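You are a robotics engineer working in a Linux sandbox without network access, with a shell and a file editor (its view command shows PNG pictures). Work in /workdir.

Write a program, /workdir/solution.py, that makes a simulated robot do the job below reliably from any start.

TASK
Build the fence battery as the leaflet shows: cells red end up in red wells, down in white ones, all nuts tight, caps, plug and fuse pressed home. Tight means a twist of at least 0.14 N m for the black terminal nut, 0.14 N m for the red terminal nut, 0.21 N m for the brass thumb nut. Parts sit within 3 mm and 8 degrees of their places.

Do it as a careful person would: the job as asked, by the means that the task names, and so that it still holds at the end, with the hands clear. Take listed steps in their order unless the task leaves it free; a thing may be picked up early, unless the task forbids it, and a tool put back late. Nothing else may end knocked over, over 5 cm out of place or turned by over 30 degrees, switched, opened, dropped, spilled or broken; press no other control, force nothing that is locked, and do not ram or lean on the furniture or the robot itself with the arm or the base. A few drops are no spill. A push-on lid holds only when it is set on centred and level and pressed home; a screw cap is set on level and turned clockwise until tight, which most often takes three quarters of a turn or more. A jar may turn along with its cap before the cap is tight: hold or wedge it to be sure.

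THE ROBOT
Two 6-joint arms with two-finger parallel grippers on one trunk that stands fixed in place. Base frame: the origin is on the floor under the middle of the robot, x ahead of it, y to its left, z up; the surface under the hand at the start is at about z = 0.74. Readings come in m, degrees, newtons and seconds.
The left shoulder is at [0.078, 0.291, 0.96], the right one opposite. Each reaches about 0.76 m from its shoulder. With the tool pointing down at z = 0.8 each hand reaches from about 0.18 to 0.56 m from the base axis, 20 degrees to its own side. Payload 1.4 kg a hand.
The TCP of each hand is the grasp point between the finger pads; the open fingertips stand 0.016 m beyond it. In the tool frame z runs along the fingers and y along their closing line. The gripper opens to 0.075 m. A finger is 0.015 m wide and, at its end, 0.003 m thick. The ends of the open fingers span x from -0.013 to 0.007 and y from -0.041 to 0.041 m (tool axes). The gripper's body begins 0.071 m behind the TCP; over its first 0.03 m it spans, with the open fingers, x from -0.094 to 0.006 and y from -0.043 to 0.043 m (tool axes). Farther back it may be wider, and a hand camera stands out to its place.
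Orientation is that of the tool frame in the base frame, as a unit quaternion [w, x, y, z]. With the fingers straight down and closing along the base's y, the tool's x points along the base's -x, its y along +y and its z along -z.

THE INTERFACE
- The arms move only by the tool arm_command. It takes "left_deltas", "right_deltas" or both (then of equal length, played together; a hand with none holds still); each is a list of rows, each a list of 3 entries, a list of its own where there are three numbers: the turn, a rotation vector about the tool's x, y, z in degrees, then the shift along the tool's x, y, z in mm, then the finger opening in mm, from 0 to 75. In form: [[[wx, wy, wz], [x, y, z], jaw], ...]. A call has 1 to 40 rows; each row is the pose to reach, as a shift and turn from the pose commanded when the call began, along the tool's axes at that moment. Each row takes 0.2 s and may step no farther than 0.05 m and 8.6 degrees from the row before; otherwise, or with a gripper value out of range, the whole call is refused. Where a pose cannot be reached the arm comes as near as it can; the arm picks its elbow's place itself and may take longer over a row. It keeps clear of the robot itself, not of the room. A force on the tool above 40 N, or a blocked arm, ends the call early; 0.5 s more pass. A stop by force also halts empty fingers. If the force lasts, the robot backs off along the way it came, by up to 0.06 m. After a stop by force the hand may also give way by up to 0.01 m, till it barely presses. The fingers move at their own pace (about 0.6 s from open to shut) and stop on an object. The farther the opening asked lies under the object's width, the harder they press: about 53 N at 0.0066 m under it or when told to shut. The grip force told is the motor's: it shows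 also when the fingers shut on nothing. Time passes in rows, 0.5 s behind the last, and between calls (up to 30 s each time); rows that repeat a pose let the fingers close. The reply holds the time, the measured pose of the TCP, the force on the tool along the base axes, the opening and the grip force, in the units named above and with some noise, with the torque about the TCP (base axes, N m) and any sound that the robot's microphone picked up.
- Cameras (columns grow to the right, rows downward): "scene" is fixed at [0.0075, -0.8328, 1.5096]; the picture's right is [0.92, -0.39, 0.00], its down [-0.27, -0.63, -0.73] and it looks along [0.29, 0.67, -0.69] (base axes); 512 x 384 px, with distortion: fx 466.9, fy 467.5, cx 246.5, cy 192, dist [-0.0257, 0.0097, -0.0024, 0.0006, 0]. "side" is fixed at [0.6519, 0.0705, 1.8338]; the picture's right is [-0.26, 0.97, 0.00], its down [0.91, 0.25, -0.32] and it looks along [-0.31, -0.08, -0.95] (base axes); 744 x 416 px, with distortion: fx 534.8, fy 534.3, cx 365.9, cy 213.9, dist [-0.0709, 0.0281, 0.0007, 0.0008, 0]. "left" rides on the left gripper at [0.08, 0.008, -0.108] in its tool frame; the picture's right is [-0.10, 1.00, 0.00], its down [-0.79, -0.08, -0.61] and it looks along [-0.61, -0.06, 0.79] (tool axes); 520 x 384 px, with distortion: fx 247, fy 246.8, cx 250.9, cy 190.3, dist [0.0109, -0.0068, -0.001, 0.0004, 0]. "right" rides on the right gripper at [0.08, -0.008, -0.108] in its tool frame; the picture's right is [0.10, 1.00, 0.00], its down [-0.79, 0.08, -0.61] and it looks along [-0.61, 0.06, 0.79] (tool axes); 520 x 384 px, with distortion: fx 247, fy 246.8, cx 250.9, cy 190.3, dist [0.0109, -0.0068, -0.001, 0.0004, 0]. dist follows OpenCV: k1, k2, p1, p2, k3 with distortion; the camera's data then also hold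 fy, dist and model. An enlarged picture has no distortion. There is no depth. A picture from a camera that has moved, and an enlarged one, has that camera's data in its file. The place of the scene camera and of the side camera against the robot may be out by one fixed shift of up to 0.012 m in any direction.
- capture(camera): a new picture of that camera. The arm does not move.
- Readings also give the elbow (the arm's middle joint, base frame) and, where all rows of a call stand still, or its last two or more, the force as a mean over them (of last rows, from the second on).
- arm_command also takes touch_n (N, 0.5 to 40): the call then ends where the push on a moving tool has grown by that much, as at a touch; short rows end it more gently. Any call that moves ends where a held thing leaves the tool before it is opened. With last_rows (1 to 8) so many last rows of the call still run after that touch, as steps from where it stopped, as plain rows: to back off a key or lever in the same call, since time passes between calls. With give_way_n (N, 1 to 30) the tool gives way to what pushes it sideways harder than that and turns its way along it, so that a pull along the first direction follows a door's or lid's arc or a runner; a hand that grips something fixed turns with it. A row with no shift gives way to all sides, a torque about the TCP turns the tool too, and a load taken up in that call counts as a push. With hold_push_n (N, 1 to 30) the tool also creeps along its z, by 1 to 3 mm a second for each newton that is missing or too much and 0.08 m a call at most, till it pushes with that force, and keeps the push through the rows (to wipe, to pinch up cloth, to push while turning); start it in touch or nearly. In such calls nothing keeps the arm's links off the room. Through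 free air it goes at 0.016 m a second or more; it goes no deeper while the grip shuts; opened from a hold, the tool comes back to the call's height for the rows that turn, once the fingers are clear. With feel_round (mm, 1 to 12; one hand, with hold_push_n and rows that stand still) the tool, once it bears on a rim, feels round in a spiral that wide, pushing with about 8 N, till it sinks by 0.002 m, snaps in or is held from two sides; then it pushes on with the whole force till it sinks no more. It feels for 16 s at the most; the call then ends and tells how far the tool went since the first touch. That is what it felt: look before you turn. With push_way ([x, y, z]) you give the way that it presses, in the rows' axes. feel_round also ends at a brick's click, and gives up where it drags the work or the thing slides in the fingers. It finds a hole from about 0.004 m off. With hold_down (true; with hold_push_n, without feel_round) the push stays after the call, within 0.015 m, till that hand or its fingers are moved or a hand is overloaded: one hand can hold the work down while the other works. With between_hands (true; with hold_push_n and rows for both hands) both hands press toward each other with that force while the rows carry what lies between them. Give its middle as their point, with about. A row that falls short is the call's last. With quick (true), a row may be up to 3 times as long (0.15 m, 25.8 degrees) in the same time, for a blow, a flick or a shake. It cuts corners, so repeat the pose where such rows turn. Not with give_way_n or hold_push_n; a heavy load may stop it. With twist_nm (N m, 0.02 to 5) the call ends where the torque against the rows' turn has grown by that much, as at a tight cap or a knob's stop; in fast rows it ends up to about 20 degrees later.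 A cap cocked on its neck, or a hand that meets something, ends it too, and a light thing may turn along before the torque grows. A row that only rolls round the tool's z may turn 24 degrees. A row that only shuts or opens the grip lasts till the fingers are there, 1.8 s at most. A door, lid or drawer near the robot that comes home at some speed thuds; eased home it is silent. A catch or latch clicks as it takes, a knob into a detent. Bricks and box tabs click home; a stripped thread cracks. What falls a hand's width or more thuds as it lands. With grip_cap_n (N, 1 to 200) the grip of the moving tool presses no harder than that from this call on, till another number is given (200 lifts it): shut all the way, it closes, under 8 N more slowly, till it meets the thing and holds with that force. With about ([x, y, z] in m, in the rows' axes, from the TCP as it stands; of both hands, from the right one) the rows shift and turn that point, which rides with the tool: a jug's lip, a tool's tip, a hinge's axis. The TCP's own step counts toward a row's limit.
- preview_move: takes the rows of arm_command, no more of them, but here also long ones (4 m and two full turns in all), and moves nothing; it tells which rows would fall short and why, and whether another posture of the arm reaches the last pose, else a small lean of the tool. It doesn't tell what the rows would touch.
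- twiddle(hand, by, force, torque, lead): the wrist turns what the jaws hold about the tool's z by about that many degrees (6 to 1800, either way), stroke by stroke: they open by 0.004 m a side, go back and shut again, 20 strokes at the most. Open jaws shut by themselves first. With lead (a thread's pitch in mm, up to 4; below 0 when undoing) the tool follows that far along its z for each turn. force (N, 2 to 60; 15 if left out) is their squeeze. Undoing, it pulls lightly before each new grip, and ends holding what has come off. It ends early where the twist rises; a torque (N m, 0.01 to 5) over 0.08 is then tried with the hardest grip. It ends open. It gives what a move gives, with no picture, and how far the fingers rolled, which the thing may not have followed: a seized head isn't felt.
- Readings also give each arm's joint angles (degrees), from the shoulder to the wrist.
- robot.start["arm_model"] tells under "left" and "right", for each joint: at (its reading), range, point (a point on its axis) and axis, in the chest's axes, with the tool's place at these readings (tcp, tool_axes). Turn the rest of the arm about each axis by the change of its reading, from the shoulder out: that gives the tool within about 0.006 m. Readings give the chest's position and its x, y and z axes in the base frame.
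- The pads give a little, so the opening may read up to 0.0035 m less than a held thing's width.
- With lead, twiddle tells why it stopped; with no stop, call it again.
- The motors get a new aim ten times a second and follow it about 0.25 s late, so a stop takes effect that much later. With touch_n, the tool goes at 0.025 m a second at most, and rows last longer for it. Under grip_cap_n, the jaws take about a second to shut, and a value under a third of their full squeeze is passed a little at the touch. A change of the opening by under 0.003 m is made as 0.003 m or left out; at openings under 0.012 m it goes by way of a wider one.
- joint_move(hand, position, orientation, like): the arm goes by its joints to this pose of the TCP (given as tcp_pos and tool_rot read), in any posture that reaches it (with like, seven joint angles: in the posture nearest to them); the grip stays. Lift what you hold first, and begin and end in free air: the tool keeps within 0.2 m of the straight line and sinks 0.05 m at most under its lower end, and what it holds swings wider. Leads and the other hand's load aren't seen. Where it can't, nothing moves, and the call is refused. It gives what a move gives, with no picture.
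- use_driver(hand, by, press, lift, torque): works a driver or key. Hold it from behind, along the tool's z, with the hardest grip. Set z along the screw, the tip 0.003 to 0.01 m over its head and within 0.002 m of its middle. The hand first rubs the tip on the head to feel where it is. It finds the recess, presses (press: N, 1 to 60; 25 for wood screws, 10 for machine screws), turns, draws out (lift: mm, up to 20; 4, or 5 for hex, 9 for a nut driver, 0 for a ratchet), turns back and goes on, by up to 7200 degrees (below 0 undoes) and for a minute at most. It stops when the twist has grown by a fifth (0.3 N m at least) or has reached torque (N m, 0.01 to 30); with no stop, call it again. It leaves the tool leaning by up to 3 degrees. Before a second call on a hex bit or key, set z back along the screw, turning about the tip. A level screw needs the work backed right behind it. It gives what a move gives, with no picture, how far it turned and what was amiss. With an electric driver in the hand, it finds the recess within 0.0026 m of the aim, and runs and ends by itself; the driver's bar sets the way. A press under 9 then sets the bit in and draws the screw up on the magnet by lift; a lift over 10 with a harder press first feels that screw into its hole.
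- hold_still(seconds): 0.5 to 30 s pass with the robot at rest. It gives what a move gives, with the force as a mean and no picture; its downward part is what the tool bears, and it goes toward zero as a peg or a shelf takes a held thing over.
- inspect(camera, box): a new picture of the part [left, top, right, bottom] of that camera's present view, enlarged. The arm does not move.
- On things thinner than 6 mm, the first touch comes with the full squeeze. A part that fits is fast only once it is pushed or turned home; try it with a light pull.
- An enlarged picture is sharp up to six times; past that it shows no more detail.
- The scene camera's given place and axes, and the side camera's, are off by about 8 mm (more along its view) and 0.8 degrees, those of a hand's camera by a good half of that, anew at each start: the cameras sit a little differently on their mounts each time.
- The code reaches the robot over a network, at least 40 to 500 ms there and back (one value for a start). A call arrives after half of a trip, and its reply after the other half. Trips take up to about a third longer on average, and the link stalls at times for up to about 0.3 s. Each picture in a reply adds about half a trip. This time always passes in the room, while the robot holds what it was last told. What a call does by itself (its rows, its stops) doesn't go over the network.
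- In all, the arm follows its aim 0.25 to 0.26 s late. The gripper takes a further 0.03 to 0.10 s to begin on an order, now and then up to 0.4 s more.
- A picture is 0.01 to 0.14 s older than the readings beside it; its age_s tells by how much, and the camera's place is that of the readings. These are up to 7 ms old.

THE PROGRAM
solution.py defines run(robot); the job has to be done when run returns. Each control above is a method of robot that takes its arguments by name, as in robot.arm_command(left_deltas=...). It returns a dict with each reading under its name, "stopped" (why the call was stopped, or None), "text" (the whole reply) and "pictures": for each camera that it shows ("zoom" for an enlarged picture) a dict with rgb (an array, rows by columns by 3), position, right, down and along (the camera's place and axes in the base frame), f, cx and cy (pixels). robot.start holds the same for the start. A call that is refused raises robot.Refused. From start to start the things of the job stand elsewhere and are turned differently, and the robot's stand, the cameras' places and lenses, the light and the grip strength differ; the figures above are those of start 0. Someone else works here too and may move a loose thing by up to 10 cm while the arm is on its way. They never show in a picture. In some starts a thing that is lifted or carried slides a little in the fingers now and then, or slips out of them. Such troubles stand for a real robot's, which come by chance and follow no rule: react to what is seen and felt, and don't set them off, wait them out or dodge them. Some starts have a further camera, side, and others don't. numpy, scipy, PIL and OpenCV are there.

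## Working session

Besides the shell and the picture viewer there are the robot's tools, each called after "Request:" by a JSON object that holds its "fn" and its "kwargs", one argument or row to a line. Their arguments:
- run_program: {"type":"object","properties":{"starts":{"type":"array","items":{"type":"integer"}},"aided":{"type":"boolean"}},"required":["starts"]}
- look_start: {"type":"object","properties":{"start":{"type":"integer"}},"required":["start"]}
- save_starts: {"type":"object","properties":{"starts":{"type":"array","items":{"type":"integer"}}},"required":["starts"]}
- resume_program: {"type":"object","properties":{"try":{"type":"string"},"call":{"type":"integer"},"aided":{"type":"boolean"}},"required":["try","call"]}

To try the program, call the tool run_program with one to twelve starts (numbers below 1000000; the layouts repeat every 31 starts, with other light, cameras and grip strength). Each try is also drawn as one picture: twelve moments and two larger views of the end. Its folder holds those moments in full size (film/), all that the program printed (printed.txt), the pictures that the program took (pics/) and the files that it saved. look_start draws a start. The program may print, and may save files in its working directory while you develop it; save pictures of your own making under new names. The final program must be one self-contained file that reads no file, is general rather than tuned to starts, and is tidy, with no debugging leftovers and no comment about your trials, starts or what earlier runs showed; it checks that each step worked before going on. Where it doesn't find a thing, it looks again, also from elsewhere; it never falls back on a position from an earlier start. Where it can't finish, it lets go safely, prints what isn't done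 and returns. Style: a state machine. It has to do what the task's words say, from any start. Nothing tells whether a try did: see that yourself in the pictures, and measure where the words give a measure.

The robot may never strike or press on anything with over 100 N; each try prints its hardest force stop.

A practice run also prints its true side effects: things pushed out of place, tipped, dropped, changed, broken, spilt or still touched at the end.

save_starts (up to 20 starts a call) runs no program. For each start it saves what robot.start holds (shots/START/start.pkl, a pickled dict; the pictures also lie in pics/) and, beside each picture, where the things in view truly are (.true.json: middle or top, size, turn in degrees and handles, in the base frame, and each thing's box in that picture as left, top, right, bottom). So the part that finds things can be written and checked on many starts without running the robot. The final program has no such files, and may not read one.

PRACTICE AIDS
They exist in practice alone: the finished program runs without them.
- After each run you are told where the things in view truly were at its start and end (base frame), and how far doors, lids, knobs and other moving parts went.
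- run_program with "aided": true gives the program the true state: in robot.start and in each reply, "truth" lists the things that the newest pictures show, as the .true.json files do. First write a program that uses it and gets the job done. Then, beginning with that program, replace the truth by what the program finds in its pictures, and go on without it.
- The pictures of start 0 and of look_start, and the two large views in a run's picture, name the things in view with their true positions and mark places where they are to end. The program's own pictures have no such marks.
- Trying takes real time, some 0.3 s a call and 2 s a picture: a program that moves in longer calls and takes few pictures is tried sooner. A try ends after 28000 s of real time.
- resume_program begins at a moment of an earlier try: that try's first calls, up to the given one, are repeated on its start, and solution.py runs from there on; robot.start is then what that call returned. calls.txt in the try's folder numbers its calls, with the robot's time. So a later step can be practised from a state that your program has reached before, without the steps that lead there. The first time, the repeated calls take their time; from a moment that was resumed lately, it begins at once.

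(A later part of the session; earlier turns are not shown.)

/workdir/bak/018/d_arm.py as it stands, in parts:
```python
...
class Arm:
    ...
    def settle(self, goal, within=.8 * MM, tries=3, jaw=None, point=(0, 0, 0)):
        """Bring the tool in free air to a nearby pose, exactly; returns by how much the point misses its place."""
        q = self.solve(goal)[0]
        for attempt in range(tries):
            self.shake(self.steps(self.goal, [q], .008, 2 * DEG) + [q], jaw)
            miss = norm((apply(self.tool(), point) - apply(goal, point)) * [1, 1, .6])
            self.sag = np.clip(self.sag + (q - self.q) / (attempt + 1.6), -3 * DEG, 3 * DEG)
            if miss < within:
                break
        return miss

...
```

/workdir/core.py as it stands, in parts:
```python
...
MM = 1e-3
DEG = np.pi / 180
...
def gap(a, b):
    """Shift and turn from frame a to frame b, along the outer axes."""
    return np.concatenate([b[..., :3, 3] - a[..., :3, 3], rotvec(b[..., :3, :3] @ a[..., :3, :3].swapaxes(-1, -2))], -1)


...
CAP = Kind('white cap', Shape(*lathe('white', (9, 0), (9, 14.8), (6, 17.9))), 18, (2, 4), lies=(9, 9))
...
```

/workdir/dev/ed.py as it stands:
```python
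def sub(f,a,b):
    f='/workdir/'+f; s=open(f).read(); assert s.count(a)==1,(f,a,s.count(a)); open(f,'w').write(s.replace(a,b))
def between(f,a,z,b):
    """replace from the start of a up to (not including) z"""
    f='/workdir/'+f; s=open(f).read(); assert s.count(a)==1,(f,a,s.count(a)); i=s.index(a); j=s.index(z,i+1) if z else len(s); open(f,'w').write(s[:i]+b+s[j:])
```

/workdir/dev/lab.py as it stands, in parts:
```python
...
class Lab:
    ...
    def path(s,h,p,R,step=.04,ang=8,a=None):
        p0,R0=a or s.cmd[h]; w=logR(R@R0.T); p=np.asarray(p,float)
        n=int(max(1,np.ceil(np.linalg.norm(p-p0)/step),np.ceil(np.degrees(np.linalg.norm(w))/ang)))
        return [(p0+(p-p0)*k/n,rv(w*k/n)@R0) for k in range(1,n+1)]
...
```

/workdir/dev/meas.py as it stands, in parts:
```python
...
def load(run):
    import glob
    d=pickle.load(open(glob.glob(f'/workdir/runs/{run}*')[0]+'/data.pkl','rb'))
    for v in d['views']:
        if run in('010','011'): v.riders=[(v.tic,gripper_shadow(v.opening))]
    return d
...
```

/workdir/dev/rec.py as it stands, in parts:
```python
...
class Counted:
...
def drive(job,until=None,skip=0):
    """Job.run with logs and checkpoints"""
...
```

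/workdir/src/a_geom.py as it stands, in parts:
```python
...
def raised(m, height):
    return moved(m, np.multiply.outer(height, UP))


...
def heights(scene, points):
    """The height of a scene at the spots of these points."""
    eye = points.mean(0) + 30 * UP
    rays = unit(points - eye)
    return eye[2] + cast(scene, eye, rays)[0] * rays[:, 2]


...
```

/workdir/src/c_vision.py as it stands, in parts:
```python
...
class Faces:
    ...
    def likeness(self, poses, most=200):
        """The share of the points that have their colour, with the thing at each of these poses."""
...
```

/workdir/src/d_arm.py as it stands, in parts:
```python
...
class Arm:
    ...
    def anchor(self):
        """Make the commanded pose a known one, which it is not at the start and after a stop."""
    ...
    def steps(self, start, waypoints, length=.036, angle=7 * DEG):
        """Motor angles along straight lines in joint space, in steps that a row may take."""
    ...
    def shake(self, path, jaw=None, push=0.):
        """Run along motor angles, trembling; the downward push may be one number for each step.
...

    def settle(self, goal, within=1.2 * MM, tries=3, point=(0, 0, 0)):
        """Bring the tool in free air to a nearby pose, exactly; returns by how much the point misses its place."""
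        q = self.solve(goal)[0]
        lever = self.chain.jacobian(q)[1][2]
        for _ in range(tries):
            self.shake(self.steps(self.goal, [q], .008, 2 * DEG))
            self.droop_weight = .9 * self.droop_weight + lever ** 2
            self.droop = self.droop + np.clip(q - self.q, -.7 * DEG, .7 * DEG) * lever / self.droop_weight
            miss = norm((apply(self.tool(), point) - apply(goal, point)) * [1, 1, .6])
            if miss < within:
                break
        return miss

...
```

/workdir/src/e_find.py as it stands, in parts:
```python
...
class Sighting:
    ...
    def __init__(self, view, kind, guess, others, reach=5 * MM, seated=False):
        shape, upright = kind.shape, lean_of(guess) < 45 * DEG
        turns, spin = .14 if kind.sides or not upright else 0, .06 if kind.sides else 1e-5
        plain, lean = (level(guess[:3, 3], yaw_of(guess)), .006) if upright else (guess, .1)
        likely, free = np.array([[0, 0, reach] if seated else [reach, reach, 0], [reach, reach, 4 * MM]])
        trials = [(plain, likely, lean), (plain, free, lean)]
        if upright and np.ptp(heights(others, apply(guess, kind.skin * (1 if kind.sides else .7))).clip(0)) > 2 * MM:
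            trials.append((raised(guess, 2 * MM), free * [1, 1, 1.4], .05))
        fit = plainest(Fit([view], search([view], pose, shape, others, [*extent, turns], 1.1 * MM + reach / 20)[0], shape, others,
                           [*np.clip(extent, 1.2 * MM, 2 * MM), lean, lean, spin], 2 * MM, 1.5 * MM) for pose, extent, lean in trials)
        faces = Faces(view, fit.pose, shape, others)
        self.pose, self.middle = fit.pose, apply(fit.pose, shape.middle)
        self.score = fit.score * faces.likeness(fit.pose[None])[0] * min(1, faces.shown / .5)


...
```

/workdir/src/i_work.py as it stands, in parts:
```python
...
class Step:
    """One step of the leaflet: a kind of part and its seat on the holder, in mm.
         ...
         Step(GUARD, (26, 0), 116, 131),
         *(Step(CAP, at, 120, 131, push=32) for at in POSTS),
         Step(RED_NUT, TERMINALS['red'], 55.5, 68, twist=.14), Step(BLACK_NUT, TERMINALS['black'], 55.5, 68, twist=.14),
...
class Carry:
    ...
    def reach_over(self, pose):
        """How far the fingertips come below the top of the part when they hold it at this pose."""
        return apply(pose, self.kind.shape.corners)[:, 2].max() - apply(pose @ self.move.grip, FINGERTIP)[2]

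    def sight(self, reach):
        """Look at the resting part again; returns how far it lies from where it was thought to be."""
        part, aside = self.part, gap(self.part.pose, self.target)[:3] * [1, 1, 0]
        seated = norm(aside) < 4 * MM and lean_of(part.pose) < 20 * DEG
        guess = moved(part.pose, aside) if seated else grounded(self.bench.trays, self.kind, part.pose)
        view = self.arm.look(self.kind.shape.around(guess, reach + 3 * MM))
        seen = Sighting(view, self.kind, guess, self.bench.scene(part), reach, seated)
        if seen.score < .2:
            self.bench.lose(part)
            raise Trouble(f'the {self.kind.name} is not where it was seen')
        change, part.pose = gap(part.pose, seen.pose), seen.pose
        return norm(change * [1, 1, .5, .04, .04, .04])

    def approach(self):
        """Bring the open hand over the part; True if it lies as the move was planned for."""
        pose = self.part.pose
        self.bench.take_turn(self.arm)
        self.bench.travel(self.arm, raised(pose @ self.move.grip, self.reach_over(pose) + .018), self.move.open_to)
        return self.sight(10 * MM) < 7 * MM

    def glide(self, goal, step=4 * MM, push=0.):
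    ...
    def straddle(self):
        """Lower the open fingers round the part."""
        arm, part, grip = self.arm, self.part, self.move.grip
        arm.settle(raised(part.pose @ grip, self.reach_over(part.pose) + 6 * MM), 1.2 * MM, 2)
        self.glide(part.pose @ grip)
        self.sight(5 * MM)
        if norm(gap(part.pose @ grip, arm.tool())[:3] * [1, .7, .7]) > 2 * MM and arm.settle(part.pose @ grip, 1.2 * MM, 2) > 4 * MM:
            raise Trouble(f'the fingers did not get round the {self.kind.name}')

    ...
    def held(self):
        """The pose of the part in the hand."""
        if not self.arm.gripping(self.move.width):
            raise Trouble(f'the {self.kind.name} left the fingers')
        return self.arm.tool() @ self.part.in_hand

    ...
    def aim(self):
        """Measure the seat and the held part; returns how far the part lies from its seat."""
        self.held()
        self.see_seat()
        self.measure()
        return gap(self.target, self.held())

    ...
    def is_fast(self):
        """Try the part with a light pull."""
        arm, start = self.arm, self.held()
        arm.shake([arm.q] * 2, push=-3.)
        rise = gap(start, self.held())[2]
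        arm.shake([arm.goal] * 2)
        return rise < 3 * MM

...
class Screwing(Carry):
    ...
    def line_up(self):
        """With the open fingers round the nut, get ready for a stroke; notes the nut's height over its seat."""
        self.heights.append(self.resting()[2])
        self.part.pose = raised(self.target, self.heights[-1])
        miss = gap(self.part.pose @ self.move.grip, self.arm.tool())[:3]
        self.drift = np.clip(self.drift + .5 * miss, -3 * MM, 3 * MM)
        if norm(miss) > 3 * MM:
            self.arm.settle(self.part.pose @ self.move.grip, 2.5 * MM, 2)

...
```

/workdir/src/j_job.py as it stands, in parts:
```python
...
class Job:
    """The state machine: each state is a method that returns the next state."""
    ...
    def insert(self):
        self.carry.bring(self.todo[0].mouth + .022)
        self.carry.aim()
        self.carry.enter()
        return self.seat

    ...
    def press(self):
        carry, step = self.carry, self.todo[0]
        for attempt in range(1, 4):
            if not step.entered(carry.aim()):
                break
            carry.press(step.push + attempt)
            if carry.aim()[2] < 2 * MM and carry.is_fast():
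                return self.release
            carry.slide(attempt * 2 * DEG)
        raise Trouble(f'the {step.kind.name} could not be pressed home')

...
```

```bash
cd /workdir && cat > dev/t_tr.py <<'E'
import pickle,numpy as np,glob
np.set_printoptions(precision=2,suppress=True,linewidth=200)
for d in sorted(glob.glob('runs/037*')):
    out=pickle.load(open(d+'/tr.pkl','rb')); print(d)
    for r in (.34,.47,.52,.57):
        for k in range(6):
            o=[x for x in out if x[0]==r and x[1]==k]
            e=np.array([x[4] for x in o if x[2]])*57.3; g=np.array([x[5][:3] for x in o if x[2]])*1000
            if len(e): print(r,k,'ok',len(e),'mean',e.mean(0),'sd',e.std(0),'| xyz mean',g.mean(0),'sd',g.std(0))
            else: print(r,k,'none')
E
python3 dev/t_tr.py
```

```text
runs/037_start3
0.34 0 ok 4 mean [-0.08  0.04 -0.15 -0.01  0.01 -0.06] sd [0.13 0.08 0.11 0.05 0.05 0.14] | xyz mean [ 0.88 -0.29  0.36] sd [0.49 0.98 0.43]
0.34 1 ok 4 mean [-0.   -0.17 -0.1  -0.07 -0.02 -0.06] sd [0.07 0.06 0.11 0.03 0.06 0.09] | xyz mean [0.95 0.23 1.32] sd [0.48 0.31 0.46]
0.34 2 ok 4 mean [ 0.01 -0.04  0.   -0.14 -0.03 -0.02] sd [0.04 0.14 0.24 0.11 0.07 0.05] | xyz mean [0.53 0.26 0.15] sd [0.75 0.36 0.73]
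0.34 3 ok 4 mean [ 0.03 -0.18  0.03 -0.1   0.   -0.05] sd [0.1  0.04 0.1  0.13 0.03 0.06] | xyz mean [0.38 0.21 0.82] sd [0.52 0.63 0.46]
0.34 4 ok 4 mean [ 0.03 -0.09 -0.1  -0.09  0.03 -0.01] sd [0.04 0.14 0.26 0.11 0.03 0.06] | xyz mean [0.92 0.31 0.84] sd [0.94 0.39 1.53]
0.34 5 ok 4 mean [-0.02 -0.09 -0.03 -0.07  0.02 -0.06] sd [0.06 0.04 0.31 0.18 0.01 0.11] | xyz mean [ 0.56 -0.07  0.56] sd [0.98 0.41 1.27]
0.47 0 ok 4 mean [ 0.01 -0.37  0.15 -0.08 -0.1  -0.01] sd [0.02 0.16 0.17 0.09 0.11 0.05] | xyz mean [-0.03  0.34  2.2 ] sd [0.47 0.54 1.21]
0.47 1 ok 4 mean [-0.   -0.08 -0.17  0.09 -0.01  0.04] sd [0.09 0.16 0.25 0.17 0.08 0.04] | xyz mean [0.34 0.14 1.31] sd [0.59 0.75 1.78]
0.47 2 ok 4 mean [-0.02 -0.21  0.08 -0.18 -0.03 -0.01] sd [0.05 0.11 0.27 0.2  0.06 0.06] | xyz mean [0.64 0.05 1.28] sd [0.26 0.47 1.23]
0.47 3 ok 4 mean [ 0.02 -0.15 -0.12  0.02 -0.01 -0.05] sd [0.03 0.03 0.11 0.06 0.05 0.05] | xyz mean [0.48 0.28 1.69] sd [0.48 0.24 0.3 ]
0.47 4 ok 4 mean [-0.03  0.12 -0.07 -0.06 -0.04 -0.01] sd [0.05 0.25 0.38 0.1  0.03 0.1 ] | xyz mean [ 0.45 -0.03 -0.65] sd [1.32 0.11 3.23]
0.47 5 ok 4 mean [-0.01  0.04  0.27 -0.1   0.02 -0.01] sd [0.1  0.22 0.26 0.08 0.05 0.09] | xyz mean [-0.61 -0.35 -1.49] sd [0.66 0.83 1.62]
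0.52 0 ok 4 mean [-0.02 -0.26 -0.09  0.02 -0.02 -0.05] sd [0.07 0.18 0.45 0.28 0.1  0.12] | xyz mean [ 0.53 -0.06  2.74] sd [0.68 0.72 1.84]
0.52 1 ok 4 mean [ 0.02  0.14 -0.74  0.25 -0.01 -0.05] sd [0.05 0.39 0.16 0.14 0.07 0.04] | xyz mean [1.51 0.62 2.41] sd [0.45 0.54 2.75]
0.52 2 ok 4 mean [-0.01  0.01 -0.42  0.04  0.01  0.07] sd [0.07 0.33 0.18 0.2  0.07 0.03] | xyz mean [1.36 0.26 2.06] sd [0.89 0.77 2.35]
0.52 3 ok 4 mean [ 0.04 -0.29  0.07 -0.12  0.05  0.09] sd [0.08 0.14 0.63 0.33 0.02 0.06] | xyz mean [0.4  0.39 2.27] sd [1.2  0.81 3.43]
0.52 4 ok 4 mean [ 0.02 -0.25  0.02 -0.08 -0.01 -0.03] sd [0.06 0.38 0.4  0.22 0.06 0.05] | xyz mean [0.43 0.31 2.1 ] sd [1.   0.67 3.73]
0.52 5 ok 4 mean [-0.01  0.19  0.04  0.07 -0.02  0.03] sd [0.07 0.14 0.12 0.09 0.04 0.07] | xyz mean [-0.58 -0.2  -1.88] sd [0.54 0.61 1.11]
0.57 0 ok 4 mean [-0.02 -0.4  -0.02 -0.39 -0.02 -0.01] sd [0.08 0.54 0.62 0.19 0.06 0.08] | xyz mean [1.95 0.32 4.49] sd [2.51 0.94 8.41]
0.57 1 ok 4 mean [-0.    0.06 -0.4   0.1  -0.01  0.03] sd [0.03 0.5  0.49 0.22 0.05 0.06] | xyz mean [0.8  0.25 1.48] sd [2.51 0.53 6.32]
0.57 2 ok 4 mean [ 0.02 -0.04 -1.04  0.44 -0.08  0.01] sd [0.05 0.7  0.79 0.63 0.01 0.07] | xyz mean [1.45 0.89 5.83] sd [1.62 0.79 6.19]
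0.57 3 ok 4 mean [-0.07 -0.65 -0.09 -0.15 -0.04  0.03] sd [0.01 0.31 0.74 0.35 0.03 0.06] | xyz mean [ 1.49 -0.17  6.89] sd [0.81 0.25 2.95]
0.57 4 ok 4 mean [-0.04 -0.17 -1.41  0.43 -0.06 -0.06] sd [0.02 0.61 1.01 0.55 0.09 0.08] | xyz mean [3.07 0.52 8.92] sd [1.12 0.48 3.47]
0.57 5 ok 4 mean [-0.03  0.04 -0.49  0.13  0.06 -0.02] sd [0.07 0.32 0.66 0.18 0.08 0.04] | xyz mean [ 1.17 -0.26  2.17] sd [1.85 0.86 5.28]
runs/037_start5
0.34 0 ok 4 mean [-0.01 -0.01 -0.15 -0.08 -0.09 -0.02] sd [0.08 0.04 0.22 0.11 0.15 0.07] | xyz mean [ 1.03 -0.45  0.64] sd [0.67 0.53 0.92]
0.34 1 ok 4 mean [-0.04  0.04 -0.06 -0.09 -0.03 -0.08] sd [0.07 0.08 0.12 0.07 0.09 0.11] | xyz mean [ 0.68  0.08 -0.03] sd [0.34 0.2  0.66]
0.34 2 ok 4 mean [-0.03  0.03 -0.36  0.03 -0.04 -0.06] sd [0.06 0.09 0.12 0.09 0.06 0.06] | xyz mean [ 1.71 -0.33  1.24] sd [0.35 0.31 0.94]
0.34 3 ok 4 mean [-0.   -0.08 -0.14 -0.01 -0.07 -0.03] sd [0.03 0.07 0.04 0.06 0.03 0.05] | xyz mean [ 0.74 -0.35  0.97] sd [0.32 0.23 0.52]
0.34 4 ok 4 mean [-0.01  0.09 -0.21 -0.02 -0.04 -0.1 ] sd [0.03 0.2  0.08 0.01 0.06 0.05] | xyz mean [ 1.09 -0.27  0.31] sd [0.54 0.19 1.43]
0.34 5 ok 4 mean [ 0.    0.   -0.27  0.   -0.01  0.03] sd [0.03 0.02 0.2  0.11 0.05 0.09] | xyz mean [ 1.33 -0.42  1.04] sd [0.79 0.13 0.83]
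0.47 0 ok 4 mean [ 0.01 -0.3   0.24 -0.25 -0.09 -0.02] sd [0.07 0.03 0.4  0.18 0.13 0.09] | xyz mean [ 0.29 -0.39  1.26] sd [1.03 0.26 1.66]
0.47 1 ok 4 mean [-0.04 -0.22  0.49 -0.4  -0.05 -0.03] sd [0.02 0.17 0.35 0.19 0.1  0.04] | xyz mean [-0.01  0.18 -0.42] sd [0.51 0.53 1.29]
0.47 2 ok 4 mean [-0.03 -0.35 -0.06  0.   -0.02  0.01] sd [0.08 0.08 0.34 0.13 0.15 0.01] | xyz mean [0.48 0.03 2.98] sd [0.77 0.39 2.06]
0.47 3 ok 4 mean [-0.   -0.19 -0.05 -0.08 -0.02  0.03] sd [0.02 0.08 0.14 0.08 0.04 0.02] | xyz mean [ 0.64 -0.23  1.67] sd [0.37 0.07 1.04]
0.47 4 ok 4 mean [ 0.04 -0.22  0.   -0.15 -0.03  0.01] sd [0.05 0.25 0.34 0.18 0.08 0.03] | xyz mean [ 0.75 -0.6   1.67] sd [0.63 0.54 2.64]
0.47 5 ok 4 mean [-0.01 -0.14  0.29 -0.18  0.02 -0.03] sd [0.05 0.14 0.42 0.18 0.17 0.04] | xyz mean [-0.24  0.22 -0.19] sd [0.97 0.35 2.27]
0.52 0 ok 4 mean [ 0.04 -0.34  0.2  -0.26 -0.07  0.03] sd [0.04 0.1  0.24 0.1  0.08 0.03] | xyz mean [ 0.43 -0.68  2.1 ] sd [0.86 0.41 1.58]
0.52 1 ok 4 mean [ 0.05 -0.32  0.04 -0.15  0.05  0.01] sd [0.05 0.29 0.28 0.19 0.07 0.07] | xyz mean [ 0.72 -0.48  2.62] sd [0.96 0.44 3.03]
0.52 2 ok 4 mean [ 0.03 -0.23 -0.17 -0.09 -0.02  0.02] sd [0.02 0.14 0.32 0.21 0.04 0.03] | xyz mean [ 1.13 -0.63  2.9 ] sd [0.38 0.13 2.21]
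0.52 3 ok 4 mean [-0.05 -0.59  0.02 -0.19 -0.02 -0.01] sd [0.05 0.09 0.11 0.08 0.09 0.05] | xyz mean [1.27 0.06 5.09] sd [0.18 0.29 1.  ]
0.52 4 ok 4 mean [ 0.    0.02  0.01 -0.05 -0.02  0.02] sd [0.03 0.05 0.3  0.12 0.05 0.04] | xyz mean [ 0.1  -0.13 -0.19] sd [0.79 0.57 1.64]
0.52 5 ok 4 mean [-0.    0.06 -0.2  -0.17 -0.02 -0.03] sd [0.04 0.19 0.41 0.27 0.06 0.05] | xyz mean [ 1.38 -0.36  0.61] sd [0.35 0.31 0.72]
0.57 0 ok 4 mean [ 0.01 -0.41  1.08 -0.6   0.09 -0.  ] sd [0.06 0.18 0.35 0.32 0.11 0.07] | xyz mean [-0.79  0.35 -1.43] sd [0.39 0.37 1.77]
0.57 1 ok 4 mean [-0.02 -0.41  0.58 -0.53 -0.08 -0.05] sd [0.05 0.19 0.5  0.19 0.03 0.07] | xyz mean [ 0.54 -0.11  1.28] sd [1.11 0.6  2.66]
0.57 2 ok 4 mean [ 0.02 -0.2  -0.05  0.    0.01 -0.03] sd [0.07 0.47 0.23 0.21 0.11 0.05] | xyz mean [ 0.14 -0.24  2.23] sd [1.02 0.69 4.98]
0.57 3 ok 4 mean [ 0.02 -0.36  0.09 -0.16  0.01  0.03] sd [0.04 0.3  0.41 0.16 0.03 0.04] | xyz mean [ 0.53 -0.28  3.15] sd [0.86 0.25 2.89]
0.57 4 ok 4 mean [ 0.01 -0.27  0.64 -0.42 -0.07 -0.02] sd [0.06 0.19 0.34 0.1  0.07 0.05] | xyz mean [-0.28 -0.17 -0.44] sd [0.95 0.22 2.94]
0.57 5 ok 4 mean [ 0.04 -0.64  0.38 -0.35 -0.01 -0.05] sd [0.04 0.2  0.77 0.24 0.08 0.12] | xyz mean [ 0.53 -0.57  4.4 ] sd [1.57 0.5  3.09]
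runs/037_start9
0.34 0 ok 4 mean [ 0.01 -0.06 -0.11  0.05 -0.17 -0.02] sd [0.13 0.13 0.13 0.08 0.08 0.11] | xyz mean [0.25 0.61 0.78] sd [0.58 0.65 0.72]
0.34 1 ok 4 mean [-0.08  0.01 -0.16 -0.08  0.01  0.02] sd [0.11 0.07 0.1  0.1  0.1  0.09] | xyz mean [ 1.21 -0.18  0.57] sd [0.64 0.79 0.63]
0.34 2 ok 4 mean [ 0.03 -0.1  -0.1   0.01 -0.02  0.06] sd [0.1  0.02 0.18 0.17 0.09 0.13] | xyz mean [0.48 0.39 0.93] sd [0.41 0.83 0.81]
0.34 3 ok 4 mean [-0.06  0.15 -0.17 -0.02 -0.08  0.03] sd [0.1  0.12 0.03 0.12 0.09 0.1 ] | xyz mean [ 0.82  0.12 -0.17] sd [0.48 0.39 0.63]
0.34 4 ok 4 mean [-0.02  0.08 -0.17 -0.1  -0.07  0.05] sd [0.05 0.11 0.11 0.14 0.09 0.09] | xyz mean [1.13 0.45 0.1 ] sd [0.81 0.47 0.47]
0.34 5 ok 4 mean [ 0.06 -0.16  0.15 -0.21  0.02  0.09] sd [0.02 0.12 0.13 0.11 0.13 0.02] | xyz mean [0.13 0.42 0.24] sd [0.84 0.16 1.09]
0.47 0 ok 4 mean [-0.04 -0.04  0.05 -0.02 -0.12 -0.09] sd [0.1  0.42 0.18 0.12 0.12 0.1 ] | xyz mean [-0.14 -0.05  0.07] sd [0.83 0.73 2.56]
0.47 1 ok 4 mean [-0.01 -0.3   0.16 -0.19 -0.06 -0.  ] sd [0.12 0.23 0.43 0.16 0.1  0.07] | xyz mean [0.42 0.17 1.6 ] sd [0.69 1.14 0.57]
0.47 2 ok 4 mean [ 0.01  0.08 -0.16 -0.08  0.01  0.02] sd [0.07 0.29 0.29 0.13 0.12 0.09] | xyz mean [0.86 0.27 0.07] sd [0.6  0.91 1.24]
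0.47 3 ok 4 mean [-0.06 -0.04 -0.06 -0.06 -0.1  -0.02] sd [0.06 0.17 0.16 0.1  0.08 0.06] | xyz mean [ 0.56 -0.09  0.56] sd [0.62 0.75 1.68]
0.47 4 ok 4 mean [-0.01  0.39 -0.35  0.16  0.03  0.07] sd [0.02 0.13 0.36 0.29 0.11 0.04] | xyz mean [ 0.39 -0.05 -1.47] sd [0.56 0.03 1.03]
0.47 5 ok 4 mean [ 0.03  0.01  0.06  0.03  0.09 -0.01] sd [0.05 0.25 0.39 0.22 0.04 0.06] | xyz mean [-0.36 -0.15 -0.34] sd [0.62 0.52 0.77]
0.52 0 ok 4 mean [-0.01  0.11 -0.47  0.2  -0.05 -0.  ] sd [0.05 0.24 0.49 0.33 0.24 0.05] | xyz mean [0.78 0.25 1.35] sd [1.17 1.1  2.06]
0.52 1 ok 4 mean [ 0.01 -0.3  -0.04 -0.06 -0.06  0.03] sd [0.04 0.45 0.78 0.36 0.06 0.07] | xyz mean [0.6  0.46 2.83] sd [1.2  0.43 2.94]
0.52 2 ok 4 mean [-0.03  0.09 -0.21 -0.07  0.01  0.02] sd [0.1  0.43 0.49 0.32 0.03 0.1 ] | xyz mean [ 1.04 -0.02  0.39] sd [0.97 0.7  3.34]
0.52 3 ok 4 mean [ 0.01 -0.23 -0.11 -0.19 -0.01  0.03] sd [0.07 0.24 0.6  0.29 0.03 0.04] | xyz mean [1.3  0.45 2.69] sd [1.09 0.52 2.74]
0.52 4 ok 4 mean [-0.06 -0.01 -0.41  0.16 -0.04 -0.02] sd [0.09 0.5  0.42 0.34 0.11 0.11] | xyz mean [ 0.99 -0.16  2.02] sd [0.79 0.97 2.75]
0.52 5 ok 4 mean [-0.05 -0.02 -0.11  0.03  0.06  0.1 ] sd [0.05 0.08 0.4  0.18 0.11 0.09] | xyz mean [ 0.5  -0.44  0.7 ] sd [0.77 0.49 1.77]
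0.57 0 ok 4 mean [-0.04 -0.01 -1.02  0.36 -0.02 -0.05] sd [0.03 0.6  1.43 0.63 0.17 0.05] | xyz mean [1.92 0.12 5.46] sd [1.72 0.95 3.18]
0.57 1 ok 4 mean [-0.   -0.15  0.26 -0.24  0.01  0.02] sd [0.04 0.27 1.6  0.51 0.05 0.09] | xyz mean [0.12 0.01 0.38] sd [3.15 1.29 5.81]
0.57 2 ok 4 mean [-0.07  0.4  -0.72  0.24 -0.18 -0.04] sd [0.04 0.44 0.48 0.27 0.14 0.09] | xyz mean [ 1.1   0.08 -0.11] sd [0.92 0.45 2.76]
0.57 3 ok 4 mean [-0.03 -0.38 -0.53  0.04 -0.01  0.04] sd [0.06 0.06 0.44 0.2  0.04 0.07] | xyz mean [1.91 0.25 6.57] sd [0.95 0.67 2.39]
0.57 4 ok 4 mean [ 0.02  0.01 -0.46  0.22  0.02  0.03] sd [0.07 0.6  0.84 0.42 0.19 0.1 ] | xyz mean [0.66 0.3  2.13] sd [1.21 0.9  4.1 ]
0.57 5 ok 4 mean [-0.03  0.17 -0.55  0.19  0.   -0.01] sd [0.08 0.33 0.28 0.09 0.07 0.03] | xyz mean [ 1.02 -0.01  1.16] sd [0.86 0.97 3.16]
```

```bash
cd /workdir && cat > /tmp/e.py <<'E'
import sys; sys.path.insert(0,'dev')
from ed import *
sub('src/d_arm.py','''    def settle(self, goal, within=1.2 * MM, tries=3, point=(0, 0, 0)):''','''    def settle(self, goal, within, tries, point=(0, 0, 0)):''')
sub('src/d_arm.py','''        for _ in range(tries):
            self.shake(self.steps(self.goal, [q], .008, 2 * DEG))''','''        for attempt in range(tries):
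            self.shake(self.steps(self.goal, [q], .008, 2 * DEG))''')
sub('src/d_arm.py','''            if miss < within:
                break
        return miss''','''            if miss < within + attempt * .6 * MM:
                break
        return miss''')
sub('src/i_work.py','''        arm.settle(raised(part.pose @ grip, self.reach_over(part.pose) + 6 * MM), 1.2 * MM, 2)''','''        arm.settle(raised(part.pose @ grip, self.reach_over(part.pose) + 6 * MM), 1.5 * MM, 3)''')
sub('src/i_work.py','''arm.settle(part.pose @ grip, 1.2 * MM, 2) > 4 * MM''','''arm.settle(part.pose @ grip, 1.2 * MM, 5) > 4 * MM''')
sub('src/i_work.py','''self.arm.settle(self.part.pose @ self.move.grip, 2.5 * MM, 2)''','''self.arm.settle(self.part.pose @ self.move.grip, 2.5 * MM, 3)''')
sub('src/i_work.py','''self.move.open_to)
        return self.sight(10 * MM)''','''self.move.open_to)
        self.arm.anchor()
        return self.sight(10 * MM)''')
sub('src/i_work.py','Step(CAP, at, 120,','Step(CAP, at, 121,')
sub('src/i_work.py','''        arm, start = self.arm, self.held()
        arm.shake([arm.q] * 2, push=-3.)
        rise = gap(start, self.held())[2]
        arm.shake([arm.goal] * 2)
        return rise < 3 * MM''','''        arm, heights, seated = self.arm, [], self.arm.q
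        for push in 0., -3., 0.:
            arm.shake([seated] * 2, push=push)
            heights.append(self.held()[2, 3])
        return heights[1] - heights[0] < 3.5 * MM''')
sub('src/i_work.py','if seen.score < .2:','if seen.doubtful:')
sub('src/e_find.py','''        self.score = fit.score * faces.likeness(fit.pose[None])[0] * min(1, faces.shown / .5)
''','''        outline, likeness = fit.score * min(1, faces.shown / .5), faces.likeness(fit.pose[None])[0]
        self.score, self.doubtful = outline * likeness, outline * likeness ** .5 < .27
''')
sub('src/j_job.py','''            if carry.aim()[2] < 2 * MM and carry.is_fast():''','''            if (carry.aim()[2] < 2 * MM or attempt == 3) and carry.is_fast():''')
E
python3 /tmp/e.py && python3 build.py && cat > solution.py <<'E'
import sys; sys.path[:0]=['/workdir/dev']
from rec import *
def run(robot):
    drive(Job(Counted(robot)),skip=4)
E
python3 -c "import core" && cp -r src bak/038; du -sh runs; df -h . | tail -1
```

```text
6.2G	runs
/dev/vda        252G  7.8G   74G  10% /
```

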